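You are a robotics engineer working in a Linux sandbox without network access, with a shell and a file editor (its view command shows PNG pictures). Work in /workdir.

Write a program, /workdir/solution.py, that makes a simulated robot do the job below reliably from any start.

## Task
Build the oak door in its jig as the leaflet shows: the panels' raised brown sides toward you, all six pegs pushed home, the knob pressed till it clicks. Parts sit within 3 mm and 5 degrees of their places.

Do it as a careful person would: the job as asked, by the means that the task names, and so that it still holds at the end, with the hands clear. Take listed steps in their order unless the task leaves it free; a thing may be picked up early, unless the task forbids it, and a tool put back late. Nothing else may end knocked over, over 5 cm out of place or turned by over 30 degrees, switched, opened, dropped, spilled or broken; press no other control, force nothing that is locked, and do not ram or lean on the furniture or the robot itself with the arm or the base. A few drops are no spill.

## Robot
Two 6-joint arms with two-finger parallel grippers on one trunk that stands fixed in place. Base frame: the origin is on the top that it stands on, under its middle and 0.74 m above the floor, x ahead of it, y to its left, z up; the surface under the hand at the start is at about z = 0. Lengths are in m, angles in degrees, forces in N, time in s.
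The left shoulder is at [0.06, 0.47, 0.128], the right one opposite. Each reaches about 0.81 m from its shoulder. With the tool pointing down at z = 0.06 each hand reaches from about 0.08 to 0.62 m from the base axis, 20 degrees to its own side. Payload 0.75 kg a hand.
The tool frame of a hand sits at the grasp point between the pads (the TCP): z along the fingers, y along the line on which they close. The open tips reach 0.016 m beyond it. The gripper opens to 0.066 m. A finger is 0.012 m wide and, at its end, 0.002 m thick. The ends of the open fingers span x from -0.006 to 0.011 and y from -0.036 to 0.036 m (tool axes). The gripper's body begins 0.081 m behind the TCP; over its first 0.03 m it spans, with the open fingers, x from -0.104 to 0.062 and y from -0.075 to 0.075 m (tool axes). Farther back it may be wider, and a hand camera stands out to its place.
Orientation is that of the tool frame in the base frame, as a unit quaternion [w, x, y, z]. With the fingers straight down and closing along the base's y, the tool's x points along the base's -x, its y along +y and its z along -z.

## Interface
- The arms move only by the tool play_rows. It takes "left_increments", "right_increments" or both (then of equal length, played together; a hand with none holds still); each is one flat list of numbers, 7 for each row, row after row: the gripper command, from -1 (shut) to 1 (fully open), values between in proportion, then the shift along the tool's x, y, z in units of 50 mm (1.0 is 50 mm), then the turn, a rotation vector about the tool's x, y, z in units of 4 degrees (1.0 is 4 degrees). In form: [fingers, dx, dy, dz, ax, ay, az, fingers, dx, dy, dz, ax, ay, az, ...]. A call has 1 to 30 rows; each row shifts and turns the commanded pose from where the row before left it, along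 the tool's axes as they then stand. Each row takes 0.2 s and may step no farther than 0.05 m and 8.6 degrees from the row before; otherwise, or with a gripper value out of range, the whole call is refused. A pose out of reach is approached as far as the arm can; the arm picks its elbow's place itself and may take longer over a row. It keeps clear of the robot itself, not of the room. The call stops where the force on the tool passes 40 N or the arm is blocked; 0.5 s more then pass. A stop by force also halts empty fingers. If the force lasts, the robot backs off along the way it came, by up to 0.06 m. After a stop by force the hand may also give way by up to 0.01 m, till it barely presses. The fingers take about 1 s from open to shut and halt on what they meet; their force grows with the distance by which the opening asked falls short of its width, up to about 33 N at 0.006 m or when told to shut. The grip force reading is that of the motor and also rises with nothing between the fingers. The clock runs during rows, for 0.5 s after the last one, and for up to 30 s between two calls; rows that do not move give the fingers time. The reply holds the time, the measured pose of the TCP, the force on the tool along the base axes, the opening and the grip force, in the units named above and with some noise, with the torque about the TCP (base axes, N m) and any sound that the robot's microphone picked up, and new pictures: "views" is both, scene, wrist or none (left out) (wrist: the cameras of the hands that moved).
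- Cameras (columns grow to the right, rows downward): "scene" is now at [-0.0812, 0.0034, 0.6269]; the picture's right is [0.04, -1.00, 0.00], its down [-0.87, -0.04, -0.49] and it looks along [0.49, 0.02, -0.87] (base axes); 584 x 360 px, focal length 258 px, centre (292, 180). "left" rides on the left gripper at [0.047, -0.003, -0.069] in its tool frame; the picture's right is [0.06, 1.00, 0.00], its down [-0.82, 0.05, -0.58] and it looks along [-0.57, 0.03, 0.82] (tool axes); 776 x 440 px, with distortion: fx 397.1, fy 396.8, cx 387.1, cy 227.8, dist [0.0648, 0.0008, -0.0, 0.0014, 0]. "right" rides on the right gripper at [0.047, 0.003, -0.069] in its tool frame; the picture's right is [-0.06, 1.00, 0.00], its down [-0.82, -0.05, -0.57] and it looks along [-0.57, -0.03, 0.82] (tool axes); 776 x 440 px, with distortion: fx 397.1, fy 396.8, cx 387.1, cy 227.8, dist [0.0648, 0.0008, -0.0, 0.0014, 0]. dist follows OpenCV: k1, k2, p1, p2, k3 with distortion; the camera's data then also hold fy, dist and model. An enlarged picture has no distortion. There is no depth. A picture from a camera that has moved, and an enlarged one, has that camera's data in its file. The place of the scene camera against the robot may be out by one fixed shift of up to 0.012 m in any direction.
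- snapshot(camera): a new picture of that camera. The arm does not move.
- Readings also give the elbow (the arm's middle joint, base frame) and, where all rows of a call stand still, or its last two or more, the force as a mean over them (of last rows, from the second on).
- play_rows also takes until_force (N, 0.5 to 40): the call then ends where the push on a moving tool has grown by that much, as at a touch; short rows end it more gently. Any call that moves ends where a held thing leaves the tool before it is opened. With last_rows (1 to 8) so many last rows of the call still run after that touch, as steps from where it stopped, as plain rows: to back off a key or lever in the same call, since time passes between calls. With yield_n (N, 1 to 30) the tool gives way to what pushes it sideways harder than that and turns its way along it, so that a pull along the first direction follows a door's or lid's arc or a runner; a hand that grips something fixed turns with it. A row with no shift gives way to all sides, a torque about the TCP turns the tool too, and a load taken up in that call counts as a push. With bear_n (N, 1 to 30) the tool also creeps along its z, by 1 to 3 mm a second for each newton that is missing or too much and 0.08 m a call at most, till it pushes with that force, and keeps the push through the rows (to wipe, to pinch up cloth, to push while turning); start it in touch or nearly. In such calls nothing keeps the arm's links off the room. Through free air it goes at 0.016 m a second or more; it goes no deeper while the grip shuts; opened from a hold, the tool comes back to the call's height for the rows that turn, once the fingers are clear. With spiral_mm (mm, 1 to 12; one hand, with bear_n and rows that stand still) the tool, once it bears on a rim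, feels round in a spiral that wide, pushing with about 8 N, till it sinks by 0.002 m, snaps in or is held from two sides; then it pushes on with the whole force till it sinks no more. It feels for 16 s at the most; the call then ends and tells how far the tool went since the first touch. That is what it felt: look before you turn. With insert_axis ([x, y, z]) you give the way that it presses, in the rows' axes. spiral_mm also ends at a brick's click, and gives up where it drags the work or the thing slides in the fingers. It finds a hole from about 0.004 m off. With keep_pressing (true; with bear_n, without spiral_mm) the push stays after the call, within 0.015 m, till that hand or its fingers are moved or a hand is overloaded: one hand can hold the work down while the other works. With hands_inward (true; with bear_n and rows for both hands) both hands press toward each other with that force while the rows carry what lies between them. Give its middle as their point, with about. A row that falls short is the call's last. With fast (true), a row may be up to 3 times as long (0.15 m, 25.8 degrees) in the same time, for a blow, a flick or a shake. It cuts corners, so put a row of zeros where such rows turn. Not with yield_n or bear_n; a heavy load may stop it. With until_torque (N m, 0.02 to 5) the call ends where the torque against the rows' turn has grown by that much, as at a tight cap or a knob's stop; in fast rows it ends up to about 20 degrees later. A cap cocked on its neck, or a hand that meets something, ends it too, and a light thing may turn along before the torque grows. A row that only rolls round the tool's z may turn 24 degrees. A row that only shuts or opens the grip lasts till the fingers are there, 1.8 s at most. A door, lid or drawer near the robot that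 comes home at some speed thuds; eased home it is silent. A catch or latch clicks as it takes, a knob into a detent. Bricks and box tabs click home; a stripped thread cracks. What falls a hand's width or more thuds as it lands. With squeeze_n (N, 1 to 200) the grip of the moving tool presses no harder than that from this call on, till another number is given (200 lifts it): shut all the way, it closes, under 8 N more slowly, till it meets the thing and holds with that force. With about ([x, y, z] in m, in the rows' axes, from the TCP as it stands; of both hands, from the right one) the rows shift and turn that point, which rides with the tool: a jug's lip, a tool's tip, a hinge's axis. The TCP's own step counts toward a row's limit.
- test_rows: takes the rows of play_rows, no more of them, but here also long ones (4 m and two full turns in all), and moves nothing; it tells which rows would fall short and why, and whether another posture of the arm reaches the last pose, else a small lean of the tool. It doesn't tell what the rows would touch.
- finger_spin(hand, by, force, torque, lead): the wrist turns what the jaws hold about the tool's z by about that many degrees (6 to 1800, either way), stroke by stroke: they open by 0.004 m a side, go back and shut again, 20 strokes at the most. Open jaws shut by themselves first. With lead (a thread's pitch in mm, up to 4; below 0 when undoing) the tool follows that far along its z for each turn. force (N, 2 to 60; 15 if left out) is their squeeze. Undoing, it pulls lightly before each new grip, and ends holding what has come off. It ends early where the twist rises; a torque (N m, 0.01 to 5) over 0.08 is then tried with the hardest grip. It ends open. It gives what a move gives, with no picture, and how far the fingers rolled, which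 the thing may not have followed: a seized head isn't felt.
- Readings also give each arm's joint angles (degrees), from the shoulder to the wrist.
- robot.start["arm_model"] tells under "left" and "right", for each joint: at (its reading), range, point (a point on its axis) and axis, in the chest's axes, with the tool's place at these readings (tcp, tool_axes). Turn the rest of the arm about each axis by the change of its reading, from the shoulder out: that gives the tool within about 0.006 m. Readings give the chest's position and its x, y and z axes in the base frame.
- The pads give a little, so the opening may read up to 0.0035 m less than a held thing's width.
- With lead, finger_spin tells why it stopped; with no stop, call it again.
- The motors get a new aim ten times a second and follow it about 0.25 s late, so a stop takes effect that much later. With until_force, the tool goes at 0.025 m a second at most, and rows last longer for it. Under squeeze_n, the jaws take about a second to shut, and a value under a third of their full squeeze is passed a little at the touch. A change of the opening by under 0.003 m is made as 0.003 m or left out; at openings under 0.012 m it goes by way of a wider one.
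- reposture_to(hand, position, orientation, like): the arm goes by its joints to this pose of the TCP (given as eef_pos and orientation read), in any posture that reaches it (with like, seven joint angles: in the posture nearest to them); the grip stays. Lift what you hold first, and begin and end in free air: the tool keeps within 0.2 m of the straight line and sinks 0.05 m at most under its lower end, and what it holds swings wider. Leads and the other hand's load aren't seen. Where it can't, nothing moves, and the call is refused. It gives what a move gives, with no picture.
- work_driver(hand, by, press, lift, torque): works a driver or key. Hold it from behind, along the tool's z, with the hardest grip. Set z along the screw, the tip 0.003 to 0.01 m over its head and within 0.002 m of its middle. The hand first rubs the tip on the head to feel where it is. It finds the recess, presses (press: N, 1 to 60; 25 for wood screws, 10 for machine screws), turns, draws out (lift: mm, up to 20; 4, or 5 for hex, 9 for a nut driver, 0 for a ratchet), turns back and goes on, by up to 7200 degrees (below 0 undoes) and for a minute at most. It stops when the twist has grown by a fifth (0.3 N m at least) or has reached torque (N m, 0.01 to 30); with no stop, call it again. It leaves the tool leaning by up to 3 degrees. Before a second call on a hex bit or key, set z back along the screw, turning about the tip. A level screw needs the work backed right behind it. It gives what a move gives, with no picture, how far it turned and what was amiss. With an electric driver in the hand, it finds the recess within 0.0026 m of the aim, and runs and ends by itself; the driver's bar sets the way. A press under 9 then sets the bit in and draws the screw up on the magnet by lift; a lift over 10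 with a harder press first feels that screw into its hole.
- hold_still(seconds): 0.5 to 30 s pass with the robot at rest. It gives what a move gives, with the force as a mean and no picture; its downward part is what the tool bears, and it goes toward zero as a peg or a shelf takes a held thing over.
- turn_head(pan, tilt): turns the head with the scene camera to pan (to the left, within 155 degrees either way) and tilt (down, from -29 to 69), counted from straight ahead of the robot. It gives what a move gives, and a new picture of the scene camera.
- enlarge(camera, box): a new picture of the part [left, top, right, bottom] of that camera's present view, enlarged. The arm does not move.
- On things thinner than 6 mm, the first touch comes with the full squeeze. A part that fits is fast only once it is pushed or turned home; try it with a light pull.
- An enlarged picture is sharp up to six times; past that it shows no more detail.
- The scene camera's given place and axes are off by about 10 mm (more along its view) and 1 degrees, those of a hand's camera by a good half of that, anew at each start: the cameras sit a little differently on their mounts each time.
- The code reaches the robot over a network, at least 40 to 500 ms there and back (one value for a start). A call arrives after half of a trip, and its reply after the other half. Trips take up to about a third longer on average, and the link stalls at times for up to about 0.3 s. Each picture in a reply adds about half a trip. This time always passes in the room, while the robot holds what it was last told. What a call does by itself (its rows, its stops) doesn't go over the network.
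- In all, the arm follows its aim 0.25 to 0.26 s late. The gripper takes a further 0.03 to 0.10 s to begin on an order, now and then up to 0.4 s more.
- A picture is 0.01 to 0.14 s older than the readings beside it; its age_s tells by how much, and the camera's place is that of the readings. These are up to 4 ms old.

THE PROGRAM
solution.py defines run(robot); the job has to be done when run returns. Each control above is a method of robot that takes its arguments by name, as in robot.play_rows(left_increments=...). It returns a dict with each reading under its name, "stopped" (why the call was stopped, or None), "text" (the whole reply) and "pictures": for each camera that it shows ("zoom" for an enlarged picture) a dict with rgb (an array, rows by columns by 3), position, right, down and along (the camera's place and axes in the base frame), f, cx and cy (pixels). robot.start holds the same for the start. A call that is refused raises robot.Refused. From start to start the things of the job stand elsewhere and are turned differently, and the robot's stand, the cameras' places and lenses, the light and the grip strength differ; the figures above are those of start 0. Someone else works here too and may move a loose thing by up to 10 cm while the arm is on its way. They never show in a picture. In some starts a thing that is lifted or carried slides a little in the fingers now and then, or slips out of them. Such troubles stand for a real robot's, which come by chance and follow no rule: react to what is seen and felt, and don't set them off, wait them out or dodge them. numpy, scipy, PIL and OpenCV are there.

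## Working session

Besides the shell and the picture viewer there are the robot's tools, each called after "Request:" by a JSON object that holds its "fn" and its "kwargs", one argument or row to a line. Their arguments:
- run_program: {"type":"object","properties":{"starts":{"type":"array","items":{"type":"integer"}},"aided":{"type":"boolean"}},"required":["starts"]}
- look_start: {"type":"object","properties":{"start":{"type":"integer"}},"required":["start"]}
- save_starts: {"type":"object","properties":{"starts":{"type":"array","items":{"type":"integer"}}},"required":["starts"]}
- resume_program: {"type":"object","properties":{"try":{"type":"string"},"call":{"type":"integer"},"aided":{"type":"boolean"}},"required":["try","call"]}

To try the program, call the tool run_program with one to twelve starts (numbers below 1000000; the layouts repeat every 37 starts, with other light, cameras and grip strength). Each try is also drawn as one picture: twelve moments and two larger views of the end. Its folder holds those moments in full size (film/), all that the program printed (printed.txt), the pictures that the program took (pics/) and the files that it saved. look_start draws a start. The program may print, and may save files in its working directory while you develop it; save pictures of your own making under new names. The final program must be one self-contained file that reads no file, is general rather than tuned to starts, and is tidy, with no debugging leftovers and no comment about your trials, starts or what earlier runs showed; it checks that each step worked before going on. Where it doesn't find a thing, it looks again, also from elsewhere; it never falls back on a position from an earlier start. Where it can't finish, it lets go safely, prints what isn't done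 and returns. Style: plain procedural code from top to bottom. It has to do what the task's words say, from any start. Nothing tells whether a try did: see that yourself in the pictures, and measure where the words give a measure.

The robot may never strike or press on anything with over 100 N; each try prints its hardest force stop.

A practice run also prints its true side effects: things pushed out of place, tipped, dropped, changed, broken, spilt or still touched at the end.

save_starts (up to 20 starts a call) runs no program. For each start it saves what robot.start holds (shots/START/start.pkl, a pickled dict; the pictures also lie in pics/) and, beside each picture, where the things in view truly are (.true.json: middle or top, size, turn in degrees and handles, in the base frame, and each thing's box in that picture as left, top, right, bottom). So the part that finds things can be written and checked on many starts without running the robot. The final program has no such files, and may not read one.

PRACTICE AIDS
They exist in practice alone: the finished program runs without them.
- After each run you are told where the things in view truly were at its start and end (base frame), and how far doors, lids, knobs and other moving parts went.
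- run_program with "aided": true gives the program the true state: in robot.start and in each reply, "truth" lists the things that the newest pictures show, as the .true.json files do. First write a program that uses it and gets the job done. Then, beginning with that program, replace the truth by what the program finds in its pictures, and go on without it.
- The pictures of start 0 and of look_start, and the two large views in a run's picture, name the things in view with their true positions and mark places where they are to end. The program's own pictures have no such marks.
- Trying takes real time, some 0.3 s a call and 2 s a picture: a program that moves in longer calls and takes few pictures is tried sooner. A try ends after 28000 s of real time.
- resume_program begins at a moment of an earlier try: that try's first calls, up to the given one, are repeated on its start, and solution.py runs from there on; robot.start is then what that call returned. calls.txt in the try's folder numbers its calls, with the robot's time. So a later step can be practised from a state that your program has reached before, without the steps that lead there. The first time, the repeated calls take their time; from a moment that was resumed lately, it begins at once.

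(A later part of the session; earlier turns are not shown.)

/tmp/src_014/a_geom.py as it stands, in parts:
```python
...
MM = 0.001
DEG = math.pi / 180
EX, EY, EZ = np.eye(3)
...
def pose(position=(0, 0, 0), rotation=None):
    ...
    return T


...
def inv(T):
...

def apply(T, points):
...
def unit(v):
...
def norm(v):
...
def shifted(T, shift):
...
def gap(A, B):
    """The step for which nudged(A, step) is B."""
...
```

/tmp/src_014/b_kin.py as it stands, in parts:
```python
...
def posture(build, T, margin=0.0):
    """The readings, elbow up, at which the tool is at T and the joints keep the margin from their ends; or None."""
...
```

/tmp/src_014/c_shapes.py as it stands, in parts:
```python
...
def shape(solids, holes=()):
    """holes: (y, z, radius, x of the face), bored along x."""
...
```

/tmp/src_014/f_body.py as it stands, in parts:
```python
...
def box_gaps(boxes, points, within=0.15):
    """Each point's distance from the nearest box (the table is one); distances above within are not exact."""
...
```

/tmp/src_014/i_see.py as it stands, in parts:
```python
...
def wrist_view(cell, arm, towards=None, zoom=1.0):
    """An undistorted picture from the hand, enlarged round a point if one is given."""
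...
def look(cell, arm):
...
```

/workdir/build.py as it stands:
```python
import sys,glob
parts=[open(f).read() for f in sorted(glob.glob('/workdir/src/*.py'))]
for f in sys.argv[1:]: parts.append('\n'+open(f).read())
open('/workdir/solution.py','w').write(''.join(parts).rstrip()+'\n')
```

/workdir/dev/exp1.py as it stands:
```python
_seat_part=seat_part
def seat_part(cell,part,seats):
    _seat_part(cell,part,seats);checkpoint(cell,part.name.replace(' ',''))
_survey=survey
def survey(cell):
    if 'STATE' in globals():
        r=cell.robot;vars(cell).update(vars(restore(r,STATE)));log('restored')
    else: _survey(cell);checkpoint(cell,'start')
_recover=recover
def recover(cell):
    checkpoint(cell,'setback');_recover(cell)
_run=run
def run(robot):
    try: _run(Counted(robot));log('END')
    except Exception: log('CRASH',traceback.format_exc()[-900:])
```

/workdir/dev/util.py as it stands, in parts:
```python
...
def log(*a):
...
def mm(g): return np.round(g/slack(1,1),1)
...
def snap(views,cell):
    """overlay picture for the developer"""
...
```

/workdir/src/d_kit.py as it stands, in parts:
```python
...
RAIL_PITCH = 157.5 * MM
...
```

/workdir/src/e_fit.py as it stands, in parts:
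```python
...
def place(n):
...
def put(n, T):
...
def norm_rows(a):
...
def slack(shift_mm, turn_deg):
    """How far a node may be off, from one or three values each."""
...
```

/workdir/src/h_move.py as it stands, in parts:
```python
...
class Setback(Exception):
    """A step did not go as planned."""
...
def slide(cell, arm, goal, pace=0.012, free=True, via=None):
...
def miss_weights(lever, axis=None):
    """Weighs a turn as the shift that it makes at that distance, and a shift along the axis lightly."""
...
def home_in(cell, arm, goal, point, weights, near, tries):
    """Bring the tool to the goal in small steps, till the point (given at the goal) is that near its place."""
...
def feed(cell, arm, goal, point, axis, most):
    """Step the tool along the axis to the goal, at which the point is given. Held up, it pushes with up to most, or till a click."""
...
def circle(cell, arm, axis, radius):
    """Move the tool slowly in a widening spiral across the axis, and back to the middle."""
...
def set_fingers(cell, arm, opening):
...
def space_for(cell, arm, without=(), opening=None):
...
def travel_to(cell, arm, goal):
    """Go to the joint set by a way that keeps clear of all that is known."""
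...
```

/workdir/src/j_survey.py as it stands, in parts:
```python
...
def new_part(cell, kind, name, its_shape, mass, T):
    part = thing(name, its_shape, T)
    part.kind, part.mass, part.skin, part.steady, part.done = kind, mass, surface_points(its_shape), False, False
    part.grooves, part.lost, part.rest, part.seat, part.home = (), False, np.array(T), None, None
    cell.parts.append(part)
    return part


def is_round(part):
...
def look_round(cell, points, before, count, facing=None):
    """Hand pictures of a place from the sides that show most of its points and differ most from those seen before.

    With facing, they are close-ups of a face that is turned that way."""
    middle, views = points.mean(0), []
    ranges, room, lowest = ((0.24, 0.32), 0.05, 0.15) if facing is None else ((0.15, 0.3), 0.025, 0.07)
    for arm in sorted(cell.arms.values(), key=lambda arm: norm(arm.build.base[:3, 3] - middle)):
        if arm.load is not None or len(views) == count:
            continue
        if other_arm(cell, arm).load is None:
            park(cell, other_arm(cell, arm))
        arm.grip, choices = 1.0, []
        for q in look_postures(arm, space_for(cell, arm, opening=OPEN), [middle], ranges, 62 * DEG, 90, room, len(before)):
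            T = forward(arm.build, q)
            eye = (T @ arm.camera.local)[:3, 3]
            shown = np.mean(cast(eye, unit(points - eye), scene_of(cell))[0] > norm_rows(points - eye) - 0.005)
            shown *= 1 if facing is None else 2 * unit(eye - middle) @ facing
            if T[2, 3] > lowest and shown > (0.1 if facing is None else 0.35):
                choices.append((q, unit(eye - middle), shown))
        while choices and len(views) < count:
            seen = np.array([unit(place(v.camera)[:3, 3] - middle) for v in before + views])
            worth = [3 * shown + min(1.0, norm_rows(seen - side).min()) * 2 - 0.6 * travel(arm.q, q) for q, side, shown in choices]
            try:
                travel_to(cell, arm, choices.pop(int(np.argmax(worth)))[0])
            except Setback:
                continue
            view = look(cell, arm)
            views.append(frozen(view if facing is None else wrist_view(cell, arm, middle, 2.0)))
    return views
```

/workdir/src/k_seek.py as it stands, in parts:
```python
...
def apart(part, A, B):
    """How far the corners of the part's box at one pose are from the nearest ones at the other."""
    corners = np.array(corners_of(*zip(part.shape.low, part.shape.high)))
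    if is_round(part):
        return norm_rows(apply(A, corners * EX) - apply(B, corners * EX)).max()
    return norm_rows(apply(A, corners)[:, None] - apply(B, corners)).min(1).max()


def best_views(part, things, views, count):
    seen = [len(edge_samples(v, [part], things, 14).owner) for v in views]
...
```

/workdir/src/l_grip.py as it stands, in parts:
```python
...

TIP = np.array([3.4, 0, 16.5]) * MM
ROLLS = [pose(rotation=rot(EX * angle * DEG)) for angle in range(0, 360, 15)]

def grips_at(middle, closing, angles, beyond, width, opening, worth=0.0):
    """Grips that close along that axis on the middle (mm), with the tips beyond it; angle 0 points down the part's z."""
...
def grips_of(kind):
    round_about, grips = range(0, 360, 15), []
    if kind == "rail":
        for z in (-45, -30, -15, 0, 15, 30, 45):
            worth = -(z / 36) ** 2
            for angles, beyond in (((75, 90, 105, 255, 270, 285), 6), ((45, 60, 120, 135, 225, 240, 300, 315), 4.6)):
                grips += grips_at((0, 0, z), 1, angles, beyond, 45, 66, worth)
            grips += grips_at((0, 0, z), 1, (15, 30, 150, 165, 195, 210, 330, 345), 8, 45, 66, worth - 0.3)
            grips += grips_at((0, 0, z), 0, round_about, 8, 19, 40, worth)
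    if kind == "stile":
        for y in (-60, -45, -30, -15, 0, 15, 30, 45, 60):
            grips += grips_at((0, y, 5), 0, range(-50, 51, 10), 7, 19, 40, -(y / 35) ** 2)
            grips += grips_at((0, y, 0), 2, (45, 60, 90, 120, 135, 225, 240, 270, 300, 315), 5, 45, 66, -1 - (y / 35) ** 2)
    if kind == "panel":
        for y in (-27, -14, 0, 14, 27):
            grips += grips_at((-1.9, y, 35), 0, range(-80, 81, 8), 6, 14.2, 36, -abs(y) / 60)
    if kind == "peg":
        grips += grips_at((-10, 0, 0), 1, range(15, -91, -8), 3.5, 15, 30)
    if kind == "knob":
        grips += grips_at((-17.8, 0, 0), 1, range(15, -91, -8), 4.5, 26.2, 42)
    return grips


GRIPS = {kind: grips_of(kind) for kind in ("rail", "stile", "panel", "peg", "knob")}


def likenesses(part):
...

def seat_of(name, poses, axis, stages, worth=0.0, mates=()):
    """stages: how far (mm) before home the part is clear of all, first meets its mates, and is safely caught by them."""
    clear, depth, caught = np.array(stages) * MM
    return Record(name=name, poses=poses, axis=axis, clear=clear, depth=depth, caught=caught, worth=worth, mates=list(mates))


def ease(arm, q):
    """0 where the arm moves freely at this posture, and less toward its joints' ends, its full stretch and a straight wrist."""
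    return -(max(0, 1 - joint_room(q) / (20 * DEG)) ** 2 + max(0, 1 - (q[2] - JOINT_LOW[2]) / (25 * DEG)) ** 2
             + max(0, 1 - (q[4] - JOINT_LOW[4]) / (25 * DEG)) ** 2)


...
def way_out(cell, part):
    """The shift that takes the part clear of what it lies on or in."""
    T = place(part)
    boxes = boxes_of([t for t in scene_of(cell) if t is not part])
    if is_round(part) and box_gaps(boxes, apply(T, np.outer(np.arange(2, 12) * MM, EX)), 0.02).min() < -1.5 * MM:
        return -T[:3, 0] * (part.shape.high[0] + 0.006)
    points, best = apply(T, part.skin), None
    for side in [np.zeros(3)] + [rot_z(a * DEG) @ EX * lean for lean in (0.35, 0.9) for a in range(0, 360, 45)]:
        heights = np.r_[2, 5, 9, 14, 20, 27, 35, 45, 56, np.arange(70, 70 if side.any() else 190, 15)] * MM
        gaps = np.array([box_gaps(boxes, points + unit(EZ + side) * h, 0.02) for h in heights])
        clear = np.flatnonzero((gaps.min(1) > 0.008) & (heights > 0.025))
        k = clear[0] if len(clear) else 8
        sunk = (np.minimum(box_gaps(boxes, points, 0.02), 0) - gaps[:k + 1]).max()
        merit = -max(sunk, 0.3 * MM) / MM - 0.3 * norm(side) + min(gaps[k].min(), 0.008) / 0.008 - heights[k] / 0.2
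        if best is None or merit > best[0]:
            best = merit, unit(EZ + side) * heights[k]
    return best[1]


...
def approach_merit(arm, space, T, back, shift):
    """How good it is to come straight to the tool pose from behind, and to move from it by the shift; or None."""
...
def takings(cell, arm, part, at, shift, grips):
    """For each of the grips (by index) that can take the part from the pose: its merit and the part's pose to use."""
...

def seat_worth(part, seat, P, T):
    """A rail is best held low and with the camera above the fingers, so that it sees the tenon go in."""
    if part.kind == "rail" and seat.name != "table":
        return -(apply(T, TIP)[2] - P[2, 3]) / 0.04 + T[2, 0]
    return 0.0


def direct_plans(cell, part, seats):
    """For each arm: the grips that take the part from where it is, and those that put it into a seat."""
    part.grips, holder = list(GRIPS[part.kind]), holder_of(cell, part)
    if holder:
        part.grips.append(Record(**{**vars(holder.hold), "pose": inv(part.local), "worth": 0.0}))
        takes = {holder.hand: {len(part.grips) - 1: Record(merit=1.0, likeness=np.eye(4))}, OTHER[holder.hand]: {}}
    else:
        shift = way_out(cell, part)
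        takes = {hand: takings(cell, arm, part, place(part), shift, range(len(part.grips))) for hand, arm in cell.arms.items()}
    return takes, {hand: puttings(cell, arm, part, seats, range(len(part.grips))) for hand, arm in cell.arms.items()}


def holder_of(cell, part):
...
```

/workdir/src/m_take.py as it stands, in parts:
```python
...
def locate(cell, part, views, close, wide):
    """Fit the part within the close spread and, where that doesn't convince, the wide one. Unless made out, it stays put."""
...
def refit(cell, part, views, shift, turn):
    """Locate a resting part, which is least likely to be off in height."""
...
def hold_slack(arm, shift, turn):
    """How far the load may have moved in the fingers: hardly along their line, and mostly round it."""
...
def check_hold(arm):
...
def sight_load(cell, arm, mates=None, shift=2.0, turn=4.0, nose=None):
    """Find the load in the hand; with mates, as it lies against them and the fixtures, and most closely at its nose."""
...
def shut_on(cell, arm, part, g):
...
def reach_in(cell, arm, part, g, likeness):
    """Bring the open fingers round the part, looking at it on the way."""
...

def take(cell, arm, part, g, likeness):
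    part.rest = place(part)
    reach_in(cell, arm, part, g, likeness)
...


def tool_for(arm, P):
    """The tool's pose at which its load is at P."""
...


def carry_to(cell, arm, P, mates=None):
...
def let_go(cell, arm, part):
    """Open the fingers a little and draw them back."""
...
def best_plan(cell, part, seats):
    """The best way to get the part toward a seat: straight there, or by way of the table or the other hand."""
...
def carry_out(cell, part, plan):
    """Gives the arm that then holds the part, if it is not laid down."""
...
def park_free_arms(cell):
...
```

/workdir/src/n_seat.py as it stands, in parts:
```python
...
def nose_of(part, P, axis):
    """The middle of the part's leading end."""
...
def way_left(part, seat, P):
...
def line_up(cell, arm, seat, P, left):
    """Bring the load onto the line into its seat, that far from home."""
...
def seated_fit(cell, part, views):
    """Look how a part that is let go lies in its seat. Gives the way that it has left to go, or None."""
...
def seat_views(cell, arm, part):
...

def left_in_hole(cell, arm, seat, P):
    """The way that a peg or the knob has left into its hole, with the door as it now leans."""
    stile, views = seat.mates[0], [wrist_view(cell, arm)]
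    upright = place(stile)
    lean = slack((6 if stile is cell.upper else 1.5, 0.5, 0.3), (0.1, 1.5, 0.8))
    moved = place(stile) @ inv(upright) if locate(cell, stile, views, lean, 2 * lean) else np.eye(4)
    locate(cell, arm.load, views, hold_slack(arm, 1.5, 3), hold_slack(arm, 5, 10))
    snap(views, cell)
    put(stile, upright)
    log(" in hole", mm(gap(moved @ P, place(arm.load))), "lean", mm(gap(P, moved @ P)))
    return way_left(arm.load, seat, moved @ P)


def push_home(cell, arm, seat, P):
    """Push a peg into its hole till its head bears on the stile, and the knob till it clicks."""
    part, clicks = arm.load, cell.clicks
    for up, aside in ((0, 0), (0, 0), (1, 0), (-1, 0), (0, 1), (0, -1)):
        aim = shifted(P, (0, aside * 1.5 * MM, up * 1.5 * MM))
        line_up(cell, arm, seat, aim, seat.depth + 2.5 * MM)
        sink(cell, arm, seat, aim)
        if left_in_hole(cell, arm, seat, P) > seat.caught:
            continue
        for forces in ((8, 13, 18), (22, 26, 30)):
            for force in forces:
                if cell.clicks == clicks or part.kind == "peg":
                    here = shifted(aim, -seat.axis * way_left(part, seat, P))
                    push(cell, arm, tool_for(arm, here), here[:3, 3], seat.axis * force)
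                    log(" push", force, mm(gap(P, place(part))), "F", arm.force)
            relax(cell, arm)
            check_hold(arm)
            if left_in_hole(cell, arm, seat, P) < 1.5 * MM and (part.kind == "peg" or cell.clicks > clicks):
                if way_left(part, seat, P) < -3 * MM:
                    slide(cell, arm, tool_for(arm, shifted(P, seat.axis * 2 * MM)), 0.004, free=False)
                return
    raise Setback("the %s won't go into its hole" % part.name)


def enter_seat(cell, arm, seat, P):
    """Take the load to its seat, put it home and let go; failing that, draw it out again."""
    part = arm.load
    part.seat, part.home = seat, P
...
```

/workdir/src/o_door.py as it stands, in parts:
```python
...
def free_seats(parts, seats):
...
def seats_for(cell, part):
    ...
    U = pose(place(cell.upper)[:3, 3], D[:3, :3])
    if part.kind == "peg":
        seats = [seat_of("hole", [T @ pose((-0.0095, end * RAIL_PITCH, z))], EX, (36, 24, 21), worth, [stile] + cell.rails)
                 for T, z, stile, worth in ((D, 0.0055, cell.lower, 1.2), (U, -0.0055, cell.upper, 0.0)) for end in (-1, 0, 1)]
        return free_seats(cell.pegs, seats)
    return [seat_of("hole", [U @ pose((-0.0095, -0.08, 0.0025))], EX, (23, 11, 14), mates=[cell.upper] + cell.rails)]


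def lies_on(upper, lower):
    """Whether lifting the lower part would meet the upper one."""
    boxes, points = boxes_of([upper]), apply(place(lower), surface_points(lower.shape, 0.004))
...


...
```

```bash
cd /workdir; cat > dev/ed.py <<'E'
def sub(p,a,b):
    p='/workdir/src/'+p+'.py';s=open(p).read();assert s.count(a)==1,(p,a,s.count(a));open(p,'w').write(s.replace(a,b))
def between(p,a,b,new):
    p='/workdir/src/'+p+'.py';s=open(p).read();assert s.count(a)==1,(p,a,s.count(a));i=s.index(a);j=s.index(b,i) if b else len(s);open(p,'w').write(s[:i]+new+s[j:])
E
cd dev; python3 - <<'E'
from ed import *
sub('l_grip','''range(15, -91, -8), 3.5, 15, 30)
''','''range(7, -91, -8), 3.5, 15, 30)
        grips += grips_at((-6.5, 0, 0), 1, (15, 23, 31), 3.5, 15, 26, -0.3)
''')
sub('l_grip','''"peg", "knob")}
''','''"peg", "knob")}
POKES = grips_at((0, 0, 0), 1, range(-34, -83, -12), 0, 0, 0)
''')
between('l_grip','def seat_of(','def ease(','''def seat_of(name, poses, axis, stages, worth=0.0, mates=(), play=0.0):
    """stages: how far (mm) before home the part is clear of all, first meets its mates, and is safely caught by them.

    play: how far the mates give way along the axis before they bear."""
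    clear, depth, caught = np.array(stages) * MM
    return Record(name=name, poses=poses, axis=axis, clear=clear, depth=depth, caught=caught, worth=worth, mates=list(mates), play=play)


''')
between('l_grip','    if is_round(part) and box_gaps','    points, best = apply','''    if is_round(part):
        shank = np.arange(0, part.shape.high[0], MM)
        buried = shank[box_gaps(boxes, apply(T, np.outer(shank, EX)), 0.02) < -1.5 * MM]
        if len(buried):
            return -T[:3, 0] * (part.shape.high[0] - buried[0] + 0.0065)
''')
between('l_grip','def seat_worth(','def direct_plans','''def seat_worth(part, seat, P, T):
    """A rail is best held low and with the camera above the fingers, and a peg so that its head doesn't hide its tip."""
    if part.kind == "rail" and seat.name != "table":
        return -(apply(T, TIP)[2] - P[2, 3]) / 0.04 + T[2, 0]
    if seat.name == "hole":
        sight = unit(P[:3, 3] - apply(T, EYE))
        return -(max(0.0, 40 - math.acos(sight @ seat.axis) / DEG) / 18) ** 2
    return 0.0


''')
sub('l_grip','''TIP = np.array([3.4, 0, 16.5]) * MM
''','''TIP, EYE = np.array([3.4, 0, 16.5]) * MM, np.array([47, 0, -69]) * MM
''')
sub('l_grip','def direct_plans','''def best_poke(cell, part):
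    """The arm, and its tool's pose, with which the edge of the shut fingertips best bears on a round part that is home."""
    back, axis, found = apply(part.home, part.shape.low * EX), part.seat.axis, []
    for arm in cell.arms.values():
        space = space_for(cell, arm, [part], 0.0)
        for S, g in itertools.product(ROLLS[::2], POKES):
            T = S @ g.pose
            T = shifted(T, back - apply(T, TIP + 4 * MM * np.sign(T[:3, 0] @ axis) * EX))
            merit = approach_merit(arm, space, T, 0.01, -0.025 * axis) if T[2, 2] < 0.1 else None
            if merit is not None:
                found.append(Record(merit=merit + T[:3, 2] @ axis, arm=arm, pose=T, point=back))
    return max(found, key=lambda poke: poke.merit, default=None)


def direct_plans''')
between('m_take','def take(cell','def tool_for','''def take(cell, arm, part, g, likeness, share=1.0):
    """Grip the part and bring it that share of its way out; where it won't come, put it back."""
    part.rest = place(part)
    reach_in(cell, arm, part, g, likeness)
    put(part, place(part) @ likeness)
    shift = way_out(cell, part) * share
    shut_on(cell, arm, part, g)
    begin = place(arm.tool)
    for _ in range(2):
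        slide(cell, arm, shifted(begin, shift), 0.008, free=False)
        if (shift - gap(begin, place(arm.tool))[:3]) @ unit(shift) < (3.5 if is_round(part) else 8) * MM:
            return sight_load(cell, arm)
    arm.barred.append(arm.q)
    slide(cell, arm, begin, 0.006, free=False)
    let_go(cell, arm, part)
    raise Setback("the %s won't come out" % part.name)


def draw_forward(cell, part):
    """Draw a peg partly out of its rack, which gives the fingers room for other grips. Tells whether that could be done."""
    shift = way_out(cell, part)
    if part.kind != "peg" or norm(shift * (1, 1, 0)) < 0.024:
        return False
    found = [(taking, arm, part.grips[k]) for arm in cell.arms.values()
             for k, taking in takings(cell, arm, part, place(part), 0.38 * shift, range(len(part.grips))).items()]
    if found:
        taking, arm, g = max(found, key=lambda choice: choice[0].merit)
        take(cell, arm, part, g, taking.likeness, 0.38)
        let_go(cell, arm, part)
        refit(cell, part, [look(cell, arm)], 2, 3)
    return bool(found)


''')
between('n_seat','def left_in_hole(',None,'''def left_in_hole(cell, arm, seat, P):
    """The way that a peg or the knob in the hand has left into its hole, and how far the door leans under it."""
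    stile, views = seat.mates[0], [wrist_view(cell, arm)]
    upright, spread = place(stile), slack((1 + 0.3 * seat.play / MM, 0.5, 0.3), (0.1, 1.5, 0.8))
    put(stile, shifted(upright, 0.75 * seat.play * seat.axis))
    locate(cell, stile, views, spread, 2 * spread)
    locate(cell, arm.load, views, hold_slack(arm, 1.5, 3), hold_slack(arm, 5, 10))
    snap(views, cell)
    leaning = place(stile) @ inv(upright) @ P
    put(stile, upright)
    log(" in hole", mm(gap(leaning, place(arm.load))), "lean", mm(gap(P, leaning)))
    return way_left(arm.load, seat, leaning), gap(P, leaning)[:3] @ seat.axis


def feed_load(cell, arm, seat, P, left, most):
    goal = shifted(P, -seat.axis * left)
    feed(cell, arm, tool_for(arm, goal), nose_of(arm.load, goal, seat.axis), seat.axis, most)
    check_hold(arm)


def start_in_hole(cell, arm, seat, P):
    """Feed a peg or the knob into its hole, feeling round for it if need be, and let the door come upright again."""
    part = arm.load
    for attempt, (up, aside) in enumerate(((0, 0), (0, 0), (-1, 0), (1, 0), (0, 1), (0, -1), (0, 0))):
        aim = shifted(P, (0, aside * 1.8 * MM, up * 1.8 * MM))
        line_up(cell, arm, seat, aim, seat.depth + 2.5 * MM)
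        if attempt:
            feed_load(cell, arm, seat, aim, seat.depth - 0.3 * seat.play - 2 * MM, 0)
            circle(cell, arm, seat.axis, 2.2 * MM)
        feed_load(cell, arm, seat, aim, -seat.play - 2 * MM, 6)
        left, lean = left_in_hole(cell, arm, seat, P)
        if left < seat.caught:
            if part is cell.knob:
                feed_load(cell, arm, seat, aim, -seat.play - 4 * MM, 24)
                left, lean = left_in_hole(cell, arm, seat, P)
            if lean > 2 * MM:
                slide(cell, arm, shifted(place(arm.tool), -seat.axis * lean), 0.003, free=False)
            return
    raise Setback("the %s won't go into its hole" % part.name)


def check_home(cell, arm, part):
    """Look whether a part that is let go is home. The knob is when it has clicked."""
    left = seated_fit(cell, part, seat_views(cell, arm, part))
    near = left is not None and left < (1.5 if is_round(part) else 2.5) * MM
    part.done = part.steady = cell.clicks > 0 if part is cell.knob else near
    part.lost = left is None and not part.done


def enter_seat(cell, arm, seat, P):
    """Take the load to its seat, put it in and let go; failing that, draw it out again."""
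    part = arm.load
    part.seat, part.home, part.pokes, cell.clicks = seat, P, 0, 0
    carry_to(cell, arm, shifted(P, -seat.axis * seat.clear), seat.mates)
    try:
        (start_in_hole if is_round(part) else ease_home)(cell, arm, seat, P)
    except Setback:
        check_hold(arm)
        if not (part is cell.knob and cell.clicks):
            if arm.load:
                slide(cell, arm, shifted(place(arm.tool), -seat.axis * (seat.clear - way_left(part, seat, P))), 0.008, free=False)
            raise
    let_go(cell, arm, part)
    check_home(cell, arm, part)
    if not (part.done or is_round(part)):
        raise Setback("the %s is not home" % part.name)


def caught_in_hole(cell, part):
    if not is_round(part) or part.home is None or holder_of(cell, part):
        return False
    off = gap(place(part), part.home)[:3]
    return norm(np.cross(off, part.seat.axis)) < 5 * MM and off @ part.seat.axis < part.seat.caught + 4 * MM


def press_home(cell, part, poke):
    """Push a peg or the knob home with the shut fingertips, harder at each try."""
    arm, seat = poke.arm, part.seat
    before, beyond = -seat.axis * (max(0.0, way_left(part, seat, part.home)) + 0.008), seat.axis * (seat.play + 3 * MM)
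    part.pokes += 1
    set_fingers(cell, arm, 0)
    travel_to(cell, arm, posture(arm.build, shifted(poke.pose, -0.025 * seat.axis)))
    look(cell, arm)
    slide(cell, arm, shifted(poke.pose, before), 0.006)
    home_in(cell, arm, shifted(poke.pose, before), poke.point + before, miss_weights(0.02, seat.axis), 1.2 * MM, 3)
    feed(cell, arm, shifted(poke.pose, beyond), poke.point + beyond, seat.axis, (24 if part is cell.knob else 6) + 6 * part.pokes)
    slide(cell, arm, shifted(poke.pose, -0.025 * seat.axis), 0.004, free=False)
    set_fingers(cell, arm, 0.02)
    check_home(cell, arm, part)


def seat_part(cell, part, seats):
    for _ in range(8):
        park_free_arms(cell)
        if part.lost:
            raise Setback("the %s has moved" % part.name)
        poke = best_poke(cell, part) if caught_in_hole(cell, part) and part.pokes < 3 else None
        plan = None if poke else best_plan(cell, part, seats)
        if poke:
            press_home(cell, part, poke)
        elif plan:
            arm = carry_out(cell, part, plan)
            if arm:
                enter_seat(cell, arm, plan.put.seat, plan.put.pose)
        elif not draw_forward(cell, part):
            break
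        if part.done:
            return
    raise Setback("no hand can bring the %s to its place" % part.name)
''')
sub('j_survey','part.seat, part.home = (), False, np.array(T), None, None','part.seat, part.home, part.pokes = (), False, np.array(T), None, None, 0')
between('o_door','    if part.kind == "peg":','def lies_on','''    if part.kind == "peg":
        seats = [seat_of("hole", [T @ pose((-0.0095, end * RAIL_PITCH, z))], EX, (36, 24, 12), worth, [stile] + cell.rails, play)
                 for T, z, stile, worth, play in ((D, 0.0055, cell.lower, 1.2, 0.002), (U, -0.0055, cell.upper, 0.0, 0.012))
                 for end in (-1, 0, 1)]
        return free_seats(cell.pegs, seats)
    return [seat_of("hole", [U @ pose((-0.0095, -0.08, 0.0025))], EX, (23, 11, 4), 0.0, [cell.upper] + cell.rails, 0.012)]


''')
sub('j_survey','''            worth = [3 * shown + min(1.0, norm_rows(seen - side).min()) * 2''','''            worth = [3 * shown + norm_rows(seen.reshape(-1, 3) - side).min(initial=1.0) * 2''')
E
cd ..; cat >> dev/util.py <<'E'
_restore=restore
def restore(robot,blob):
    cell=_restore(robot,blob)
    for p in cell.parts:
        p.pokes=getattr(p,'pokes',0)
        if p.seat is not None and not hasattr(p.seat,'play'): p.seat.play=0.0
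    return cell
def truth_of(name):
    return [t for t in (DEV.last.get('truth') or []) if name in str(t)]
E
python3 build.py dev/util.py dev/exp1.py; ./py 575 dev/mock1.py 3 | tail -5; grep -e SETBACK -e CRASH -e END -e PLAN /tmp/m/log.txt | cut -c1-130
```

```text
Setback: the peg 2 is nowhere to be seen
Setback: the peg 2 is nowhere to be seen
Setback: the peg 2 is nowhere to be seen
Setback: the peg 2 is nowhere to be seen
Setback: the peg 2 is nowhere to be seen
48/110 PLAN plain stile left jig False 3.25 grip 0 [0 0 5] tool z [0 -0.34 -0.94]
86/157 PLAN rail 1 right mortise False 3.51 grip 1 [0 0 15] tool z [0.87 0 -0.5]
125/216 PLAN rail 2 right mortise False 4.11 grip 1 [0 0 0] tool z [1 0 0]
163/272 PLAN rail 3 right table False 2.97 grip 1 [0 0 0] tool z [0 -0 -1]
186/314 PLAN rail 3 left mortise False 3.95 grip 1 [0 0 0] tool z [1 0 0]
224/367 PLAN panel 1 right bay False 2.32 grip 0 [-1.9 -27 35] tool z [-0 0.64 -0.77]
270/437 PLAN panel 2 right bay False 3.25 grip 0 [-1.9 0 35] tool z [-0 0.53 -0.85]
314/499 PLAN knob stile left top False 3.25 grip 0 [0 0 5] tool z [0 -0.34 -0.94]
351/546 PLAN peg 1 left hole False 3.92 grip 1 [-10 0 0] tool z [0.54 0.22 -0.81]
382/596 PLAN peg 2 left hole False 2.96 grip 1 [-10 0 0] tool z [0.29 -0.25 -0.92]
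420/658 SETBACK the peg 2 has moved
506/885 SETBACK the peg 2 is nowhere to be seen
593/1124 SETBACK the peg 2 is nowhere to be seen
680/1362 SETBACK the peg 2 is nowhere to be seen
767/1600 SETBACK the peg 2 is nowhere to be seen
854/1838 SETBACK the peg 2 is nowhere to be seenTraceback (most recent call last):
  File "/workdir/dev/mock1.py", line 57, in <module>
    open('log.txt','w');t=time.time();m=M(int(n));g['run'](m);print(n,m.calls,round(m.t),round(time.time()-t));print(open('log.txt').read()[-700:])
                                                  ~~~~~~~~^^^
  File "<string>", line 2710, in run
  File "<string>", line 2624, in run
  File "<string>", line 2586, in build_door
  File "<string>", line 2707, in recover
  File "<string>", line 2546, in recover
  File "<string>", line 2520, in find_lost
  File "<string>", line 1591, in find_loose
  File "<string>", line 1432, in traces_in
    return _ureduce(a, func=_median, keepdims=keepdims, axis=axis, out=out,
                    overwrite_input=overwrite_input)
    r = func(a, **kwargs)
    part = partition(a, kth, axis=axis)
    a.partition(kth, axis=axis, kind=kind, order=order)
    ~~~~~~~~~~~^^^^^^^^^^^^^^^^^^^^^^^^^^^^^^^^^^^^^^^^
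KeyboardInterrupt
```

```bash
cd /workdir; cat dev/mock1.py | cut -c1-260; cat src/k_seek.py
```

```text
# kinematic mock with ray-cast pictures
import pickle,json,sys,numpy as np,time,os
g={};exec(open('/workdir/solution.py').read(),g);globals().update(g);SAG*=0;GIVE*=0
class M:
    class Refused(Exception): pass
    def __init__(s,n):
        s.start=pickle.load(open(f'/workdir/shots/{n}/start.pkl','rb'));tr=s.start['truth']=json.load(open(f'/workdir/shots/{n}/pics/000_scene.true.json'))['things']
        s.c=new_cell(s);s.T={h:read_pose(s.start,h) for h in HANDS};s.op={h:OPEN for h in HANDS};s.t=0;s.calls=0
        k=np.array([t for t in tr if t['name']=='door knob'][0]['centre'])-(0.006,0.403,0.029);k[2]=0
        s.c.kit=node(pose(k));s.c.fixtures=[thing(n,sh,pose(k+at)) for n,(sh,at) in FIXTURES.items()];fill_racks(s.c);s.c.leaflet=thing('l',LEAFLET,pose(k+(0.32,-0.06,0)))
        for i,t in enumerate([t for t in tr if 'rail' in t['name'] and 'stand' not in t['name']]):
            new_part(s.c,'rail','r',RAILS[(-1,1) if 'double' in t['name'] else (1,)],.07,pose((*t['centre'][:2],.0095),rot_z(t['yaw']*DEG)@rot_y(90*DEG)))
        s.held={}
        s.H=frame((-0.074,0,0.634),(-0.83,0,-0.558),(0.558,0,-0.83))
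    def reply(s,**k):
        r=dict(s.start,stopped=None,text='',time=s.t,**k);s.calls+=1
        for h in HANDS:
            q=posture(IDEAL[h],s.T[h],-1);T,P,_=chain(IDEAL[h],q);x,y,z,w=Rotation.from_matrix(T[:3,:3]).as_quat()
            r.update({h+'_eef_pos':T[:3,3],h+'_orientation':[w,x,y,z],h+'_joint angles':np.insert(q*MIRROR[h]/DEG,2,0),h+'_elbow':P[2],h+'_opening':s.op[h]})
        take_readings(s.c,r)
        if norm(place(s.c.knob)[:3,3]-apply(s.c.kit.local,(-.0095,-.08,.207)))<.003 and s.c.knob.parent: r['text']='heard: click'
        return r
    def play_rows(s,views=None,**k):
        for h in HANDS:
            if h+'_increments' in k:
                R=np.reshape(k[h+'_increments'],(-1,7));assert 0<len(R)<=30;s.t+=0.5+0.2*len(R)
                for r in R:
                    assert norm(r[1:4])<=1 and norm(r[4:])*4<=8.6
                    s.T[h]=s.T[h]@pose(r[1:4]*0.05,rot(r[4:]*4*DEG));s.fingers(h,(r[0]+1)/2*OPEN)
        return s.reply()
    def fingers(s,h,op):
        if h in s.held and op>s.op[h]:
            s.reply();p=s.held.pop(h)
            if p.parent is s.c.arms[h].tool: attach(p,None)
        if h not in s.held and op<1e-4:
            s.reply();tip=apply(s.T[h],TIP-(0,0,.004))
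            for p in s.c.parts:
                o=apply(inv(place(p)),tip)
                if np.all((o>p.shape.low-.001)&(o<p.shape.high+.001)):
                    s.held[h]=p;attach(p,s.c.arms[h].tool);s.op[h]=np.ptp(apply(p.local,p.skin)[:,1]) if p.kind in('peg','knob') else (p.shape.high-p.shape.low)[np.abs(p.local[1,:3]).argmax()];break
        if h not in s.held: s.op[h]=op
    def reposture_to(s,hand,position,orientation,like):
        s.T[hand]=read_pose({hand+'_eef_pos':position,hand+'_orientation':orientation},hand);return s.reply()
    def turn_head(s,pan,tilt): return s.reply(pictures={'scene':s.enlarge('scene',[0,0,584,360])['pictures']['zoom']})
    def snapshot(s,camera): return s.reply()
    def enlarge(s,camera,box):
        p=s.start['pictures'][camera];H,W=p['rgb'].shape[:2];z=W/(box[2]-box[0]);C=s.H if camera=='scene' else place(s.c.arms[camera].camera)
        p=dict(position=C[:3,3],right=C[:3,0],down=C[:3,1],along=C[:3,2],f=p['f']*z,cx=(W/2-box[0])*z,cy=(H/2-box[1])*z)
        v=Record(camera=node(C),f=p['f']/2,centre=np.array([p['cx'],p['cy']])/2-.5)
        px=np.array(np.meshgrid(np.arange(W//2),np.arange(H//2))).reshape(2,-1).T
        _,m,n,_=cast(C[:3,3],rays_through(v,px),scene_of(s.c)+robot_of(s.c))
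        p['rgb']=cv2.resize((np.exp(COLOUR[m])*(0.68+0.32*n[:,2:]*np.where(n[:,2:]>0,1,.5))).reshape(H//2,W//2,3),(W,H)).astype(np.uint8)
        return {'pictures':{'zoom':p}}
os.makedirs('/tmp/m',exist_ok=True);os.chdir('/tmp/m')
for n in sys.argv[1:]:
    os.system('rm -f /tmp/m/*');g['LOGF'].clear()
    open('log.txt','w');t=time.time();m=M(int(n));g['run'](m);print(n,m.calls,round(m.t),round(time.time()-t));print(open('log.txt').read()[-700:])


# ---------------------------------------------------------------- seeking a part that lies anywhere
# Tints are given against the table's: least and most brightness, and the two colour differences.

NOWHERE = pose((0, 0, -1))
HALF_TURNS = [pose(rotation=rot(axis * math.pi)) for axis in (EX, EY, EZ)]
TINTS = [(TABLE, -0.7, 0.3, 0, 0), (OAK, -0.35, 0.45, 0.27, -0.06), (OAK, 0.35, 0.9, 0.12, -0.13), (PINE, -0.3, 0.6, 0.26, 0.1),
         (PINE, 0.45, 0.8, 0.1, 0.08), (BOARD, -0.2, 0.4, 0.33, 0.16), (BURL, -0.25, 0.3, 0.43, 0.12),
         (WALNUT, -1.0, -0.25, 0.38, 0.1), (BRASS, -0.5, 0.5, 0.42, 0.33), (BLACK, -3, -0.6, 0.14, -0.09)]
WORK_LOW, WORK_HIGH = np.array([-0.06, -0.74, 0.0]), np.array([0.72, 0.74, 0.2])
LOOKS_LIKE = {"rail": (OAK,), "stile": (OAK,), "panel": (OAK, BURL, WALNUT, BOARD), "peg": (WALNUT, BURL), "knob": (BRASS,)}


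def traces_in(view, things, kind):
    """Where the view shows the kind's colours, where the known things don't account for them, and the things' range."""
    width, height = view.size
    pixels = np.array(np.meshgrid(np.arange(1, width, 3), np.arange(1, height, 3))).transpose(1, 2, 0)
    eye = place(view.camera)[:3, 3]
    rays = rays_through(view, pixels.reshape(-1, 2))
    reach, material, _, _ = cast(eye, rays, things + view.blockers)
    ground = eye + rays * reach[:, None]
    material = np.where(np.any((ground < WORK_LOW - 0.01) | (ground > WORK_HIGH + 0.2 * EZ), axis=1), PAPER, material)
    reach, material = (cv2.resize(a.reshape(pixels.shape[:2]).astype(np.float32), None, fx=3, fy=3,
                                  interpolation=cv2.INTER_NEAREST) for a in (reach, material))
    reach, material = (np.pad(a, ((0, 3), (0, 3)), "edge")[:height, :width] for a in (reach, material))
    logs = np.log(cv2.GaussianBlur(view.image, (0, 0), 1.0) + 6)
    tint = np.stack([logs.mean(2), logs[..., 0] - logs[..., 1], logs[..., 1] - logs[..., 2]], -1)
    green = (material == TABLE) & (tint[..., 1] < -0.02)
    tint -= np.median(tint[green], 0) if green.sum() > 500 else (4.87, -0.1, 0.16)
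    misses = [(0.5 * (tint[..., 0] - np.clip(tint[..., 0], low, high))) ** 2 + (tint[..., 1] - u) ** 2 + (1.4 * (tint[..., 2] - v)) ** 2
              for _, low, high, u, v in TINTS]
    shown = np.isin(np.array([t[0] for t in TINTS])[np.argmin(misses, 0)], LOOKS_LIKE[kind]).astype(np.uint8)
    shown = cv2.morphologyEx(shown, cv2.MORPH_OPEN, np.ones((3, 3), np.uint8))
    alike = np.isin(material, LOOKS_LIKE[kind] + (BLACK, PAPER) + (() if kind in ("rail", "stile") else (BOARD, BURL, BRASS)))
    fresh = shown & (1 - cv2.dilate(alike.astype(np.uint8), np.ones((9, 9), np.uint8)))
    closed = cv2.morphologyEx(shown, cv2.MORPH_CLOSE, np.ones((7, 7), np.uint8))
    return Record(view=view, fresh=fresh, reach=cv2.erode(reach, np.ones((5, 5), np.uint8)),
                  outside=cv2.distanceTransform(1 - closed, cv2.DIST_L2, 3))


def trace_values(traces, points):
    """For each point: how far the views put it outside the colours, how many show it fresh and how many show it at all."""
    against, fresh, shown = np.zeros((3, len(points)), np.float32)
    open_ones = np.arange(len(points))
    for t in traces:
        p = points[open_ones]
        pixels, depth = project(t.view, p)
        inside = np.flatnonzero(in_picture(t.view, pixels, depth))
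        x, y = np.rint(pixels[inside]).astype(int).T
        seen = norm_rows(p[inside] - place(t.view.camera)[:3, 3]) < t.reach[y, x] + 0.006
        k, x, y = open_ones[inside[seen]], x[seen], y[seen]
        against[k] += np.minimum(t.outside[y, x] * depth[inside[seen]] / t.view.f / 0.015, 1) * 0.6
        fresh[k] += t.fresh[y, x]
        shown[k] += 1
        open_ones = open_ones[against[open_ones] < 1]
    return np.minimum(against, 1), fresh * (against < 1), shown


def grid_points(low, high, step):
    axes = [np.arange(a + step / 2, b, step) for a, b in zip(low, high)]
    return np.stack(np.meshgrid(*axes, indexing="ij"), -1).reshape(-1, 3), np.array([len(a) for a in axes])


def lying_turns(part, random, count):
    """Random turns, half of them with one of the part's axes upright."""
    turns = Rotation.random(count, random_state=random).as_matrix()
    level = np.array([R for R in Rotation.create_group("O").as_matrix() if part.kind != "stile" or abs(R[2, 1]) < 0.5])
    spins = Rotation.from_rotvec(random.uniform(0, 2 * math.pi, (count // 2, 1)) * EZ).as_matrix()
    turns[:count // 2] = spins @ level[random.integers(len(level), size=count // 2)]
    return turns


def likely_poses(part, traces, things, low, high, count):
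    """The distinct poses within the box at which the part best keeps inside the colours."""
    extent = part.shape.high - part.shape.low
    size = norm(extent)
    step = 0.004 if size > 0.1 else 0.002
    low, high = np.maximum(low - size / 2, WORK_LOW), np.minimum(high + size / 2, WORK_HIGH + 0.1 * EZ * (size > 0.3))
    grid, sides = grid_points(low, high, step)
    against, fresh, _ = trace_values(traces, grid)
    cost = against + 0.3 * np.exp(-fresh / 1.5)
    near = np.flatnonzero(against < 1)
    for chunk in np.array_split(near, 1 + len(near) // 4000):
        cost[chunk] += np.clip(-box_gaps(boxes_of(things), grid[chunk], 0.004) / 0.006, 0, 1) if len(chunk) else 0
    seeds = grid[(cost < 0.3) & (fresh >= min(2, fresh.max()))]
    if len(seeds) < 10:
        return []
    cost = np.pad(cost.reshape(sides), 1, constant_values=1.3)
    random = np.random.default_rng(3)
    points = surface_points(part.shape, size / 12)
    points = points[random.permutation(len(points))[:70]]
    points = points - np.sign(points) * 0.7 * MM

    def costs(turns, middles):
        at = ((points @ turns.transpose(0, 2, 1) + middles[:, None] - low) / step + 1).astype(int).clip(0, sides + 1)
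        return cost[at[..., 0], at[..., 1], at[..., 2]].mean(1)

    turns, middles = lying_turns(part, random, 12000), seeds[random.integers(len(seeds), size=12000)]
    middles[:3000, 2] = -(points @ turns[:3000].transpose(0, 2, 1))[..., 2].min(1) + MM
    best = costs(turns, middles)
    for kept, rounds, shake in ((2000, 8, 0.05), (700, 20, 0.025), (300, 40, 0.012)):
        order = np.argsort(best)[:kept]
        turns, middles, best = turns[order], middles[order], best[order]
        for _ in range(rounds):
            spin = random.normal(size=(kept, 3)) * shake * np.where(extent == extent.max(), 8, 2)
            scale = random.uniform(0.2, 1.2, (kept, 1))
            tried = turns @ Rotation.from_rotvec(spin * scale).as_matrix(), middles + random.normal(size=(kept, 3)) * shake * size * scale
            now = costs(*tried)
            better = now < best
            turns[better], middles[better], best[better] = tried[0][better], tried[1][better], now[better]
    found = []
    for k in np.argsort(best):
        T = pose(middles[k], turns[k])
        if best[k] < 0.45 and len(found) < count and all(apart(part, T, U) > size / 18 for U, _ in found):
            found.append((T, best[k]))
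    return found


def apart(part, A, B):
    """How far the corners of the part's box at one pose are from the nearest ones at the other."""
    corners = np.array(corners_of(*zip(part.shape.low, part.shape.high)))
    if is_round(part):
        return norm_rows(apply(A, corners * EX) - apply(B, corners * EX)).max()
    return norm_rows(apply(A, corners)[:, None] - apply(B, corners)).min(1).max()


def best_views(part, things, views, count):
    seen = [len(edge_samples(v, [part], things, 14).owner) for v in views]
    return [views[k] for k in np.argsort(seen)[::-1][:count] if seen[k] > 2]


def judge(cell, part, T, views, traces):
    """Fit the part from that pose on. Gives the fit, with the pose and how well edges and colours bear it out."""
    extent = part.shape.high - part.shape.low
    spread = np.array([0, 8, 8]) if is_round(part) else np.where(extent == extent.max(), 10, 3)
    put(part, T)
    chosen = best_views(part, scene_of(cell), views, 4)
    fit(chosen, [part], scene_of(cell), [(part, slack(3, spread))], (14, 8), 4 if is_round(part) else 9)
    result = fit(chosen, [part], scene_of(cell), [(part, slack(2, spread / 2))], (4,), 3 if is_round(part) else 6)
    against, fresh, _ = trace_values(traces, apply(place(part), part.skin * 0.9))
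    result.pose, result.views = place(part), len(chosen)
    result.merit = (result.overall * min(1, result.total / (50 if is_round(part) else 150)) - against.mean()
                    - max(0, 0.6 - (fresh > 0).mean()))
    return result


def seek(cell, part, views, traces, spot):
    """The best fit of the part round that spot of the table, or None."""
    others = [t for t in scene_of(cell) if t is not part]
    poses = likely_poses(part, traces, others, spot - 0.04, spot + (0.04, 0.04, 0.1), 7)
    best = max((judge(cell, part, T, views, traces) for T, _ in poses), key=lambda r: r.merit, default=None)
    if best and part.kind in ("stile", "panel"):
        best = max([best] + [judge(cell, part, best.pose @ S, views, traces) for S in HALF_TURNS], key=lambda r: r.merit)
    return best


def peaks(heap, least, count):
    """The places of the highest heaps in a map of the table, as indices."""
    found = []
    for _ in range(count):
        soft = cv2.GaussianBlur(heap, (0, 0), 2.5)
        i, j = np.unravel_index(soft.argmax(), soft.shape)
        if soft[i, j] > least:
            found.append((i, j))
        heap[max(0, i - 9):i + 10, max(0, j - 9):j + 10] = 0
    return found


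def trace_spots(cell, part, traces):
    """Places near the table where fresh colour gathers, and places that no view shows; the largest first."""
    step = 0.008 if part.mass > 0.03 else 0.005
    grid, sides = grid_points(WORK_LOW, WORK_HIGH * (1, 1, 0.3), step)
    against, fresh, shown = (a.reshape(sides) for a in trace_values(traces, grid))
    floor = grid.reshape(*sides, 3)[:, :, 1]
    boxes = boxes_of([t for t in scene_of(cell) if t is not part])
    vacant = np.array([box_gaps(boxes, row, 0.01) > 0.004 for row in floor])
    within = np.min([norm_rows(floor - arm.build.base[:3, 3]) for arm in cell.arms.values()], 0) < 0.62
    heap = ((against < 0.15) * np.minimum(fresh, 3)).max(2) * within
    hidden = (shown[:, :, 1] == 0) & vacant & within
    return ([floor[at] for at in peaks(heap.astype(np.float32), 0.12 if part.mass > 0.03 else 0.05, 6)],
            [floor[at] for at in peaks(hidden.astype(np.float32), 0.1, 30)])


def find_loose(cell, part, views, near=None, guesses=()):
    """Find the part anywhere, in these views and as many more as it takes. near: where it was last; guesses: likely poses."""
    looked = []
    for _ in range(14):
        traces = [traces_in(v, [t for t in scene_of(cell) if t is not part], part.kind) for v in views]
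        spots, hidden = trace_spots(cell, part, traces)
        if near is not None:
            spots.sort(key=lambda spot: norm((spot - near)[:2]) > 0.2)
            hidden.sort(key=lambda spot: norm((spot - near)[:2]))
        doubtful = []
        for T, spot in [(T, T[:3, 3]) for T in guesses] + [(None, spot) for spot in spots]:
            result = seek(cell, part, views, traces, spot) if T is None else judge(cell, part, T, views, traces)
            log("seek", part.name, spot / MM, result and (result.pose[:3, 3] / MM).round(), result and (round(result.merit, 2), round(result.weakest, 2), result.total, result.views))
            if result and result.merit > (0.5 if is_round(part) else 0.62) and result.views >= 2:
                put(part, result.pose)
                return True
            doubtful.append((result.merit if result else -1, len(doubtful), spot))
        put(part, NOWHERE)
        doubtful = [d for d in sorted(doubtful, reverse=True) if sum(norm(d[2] - p) < 0.05 for p in looked) < 1 + (d[0] > 0.3)]
        hidden = [spot for spot in hidden if all(norm(spot - p) > 0.05 for p in looked)]
        places = [d[2] for d in doubtful if d[0] > 0.1] + hidden[:1] + [d[2] for d in doubtful]
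        if not places:
            break
        looked.append(places[0])
        views += look_round(cell, places[0] + np.array(corners_of((-0.04, 0, 0.04), (-0.04, 0, 0.04), [0.002])), views, 2)
    return False


def groove_signs(cell, rail, views):
    """For each narrow side of the rail: how many samples of a groove's edges should show, and how many do."""
    trial = thing(rail.name, RAILS[-1, 1], place(rail))
    things = [t for t in scene_of(cell) if t is not rail] + [trial]
    counts = np.zeros((2, 2))
    for view in views:
        samples = edge_samples(view, [trial], things, 4)
        if not len(samples.owner):
            continue
        own = trial.shape.points[samples.index]
        mirrored = project(view, apply(place(trial), own * (-1, 1, 1)))[0]
        wide = np.abs(((mirrored - samples.pixels) * samples.across).sum(1)) > 4.5
        lips = (np.abs(np.abs(own[:, 0]) - 3.8 * MM) < 1e-5) & (np.abs(own[:, 1]) > 22 * MM) & (np.abs(own[:, 2]) < 58 * MM) & wide
        samples.faint[:] = True
        score, offset = edge_profiles(samples, 4)
        support = (score * (np.abs(offset) < 1.6)).max(1) > 0.15
        for i, side in enumerate((-1, 1)):
            k = lips & (own[:, 1] * side > 0)
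            counts[i] += k.sum(), support[k].sum()
    return counts


def read_grooves(cell, rails, views):
    """Give each rail its grooves, looking at the narrow sides that the views leave in doubt."""
    tried = []
    for _ in range(9):
        odds = []
        for rail in rails:
            count, shown = groove_signs(cell, rail, views).T
            odds.append(np.minimum(count, 60) / 60 * np.clip((shown / np.maximum(count, 1) - 0.55) / 0.25, -1, 1))
        doubles = 1 - sum(len(rail.grooves) == 2 for rail in cell.rails if all(rail is not r for r in rails))
        cases = sorted(((sum(o[i] * (1 if side in grooves else -1) for o, grooves in zip(odds, case) for i, side in enumerate((-1, 1))), case)
                        for case in itertools.product(((-1,), (1,), (-1, 1)), repeat=len(rails))
                        if sum(len(grooves) == 2 for grooves in case) == doubles), reverse=True)
        for rail, grooves in zip(rails, cases[0][1]):
            rail.grooves, rail.shape = grooves, RAILS[grooves]
        log("grooves", np.array(odds).ravel(), cases[0])
        if len(cases) == 1 or cases[0][0] - cases[1][0] > 1.2:
            return True
        doubts = [(tried.count((k, side)) + abs(o[i]), k, side) for k, o in enumerate(odds) for i, side in enumerate((-1, 1))
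                  if any((side in cases[0][1][k]) != (side in case[k]) for merit, case in cases if merit > cases[0][0] - 1.2)
                  and place(rails[k])[2, 1] * side > -0.5 and tried.count((k, side)) < 2]
        if not doubts:
            break
        _, k, side = min(doubts)
        tried.append((k, side))
        T = place(rails[k])
        for view in look_round(cell, apply(T, corners_of((-0.004, 0.004), [0.024 * side], np.linspace(-0.05, 0.05, 5))), views, 1, T[:3, 1] * side):
            fit([view], [rails[k]], scene_of(cell), [(view.camera, slack(1, 0.2))], (14, 4))
            views.append(view)
    return False
```

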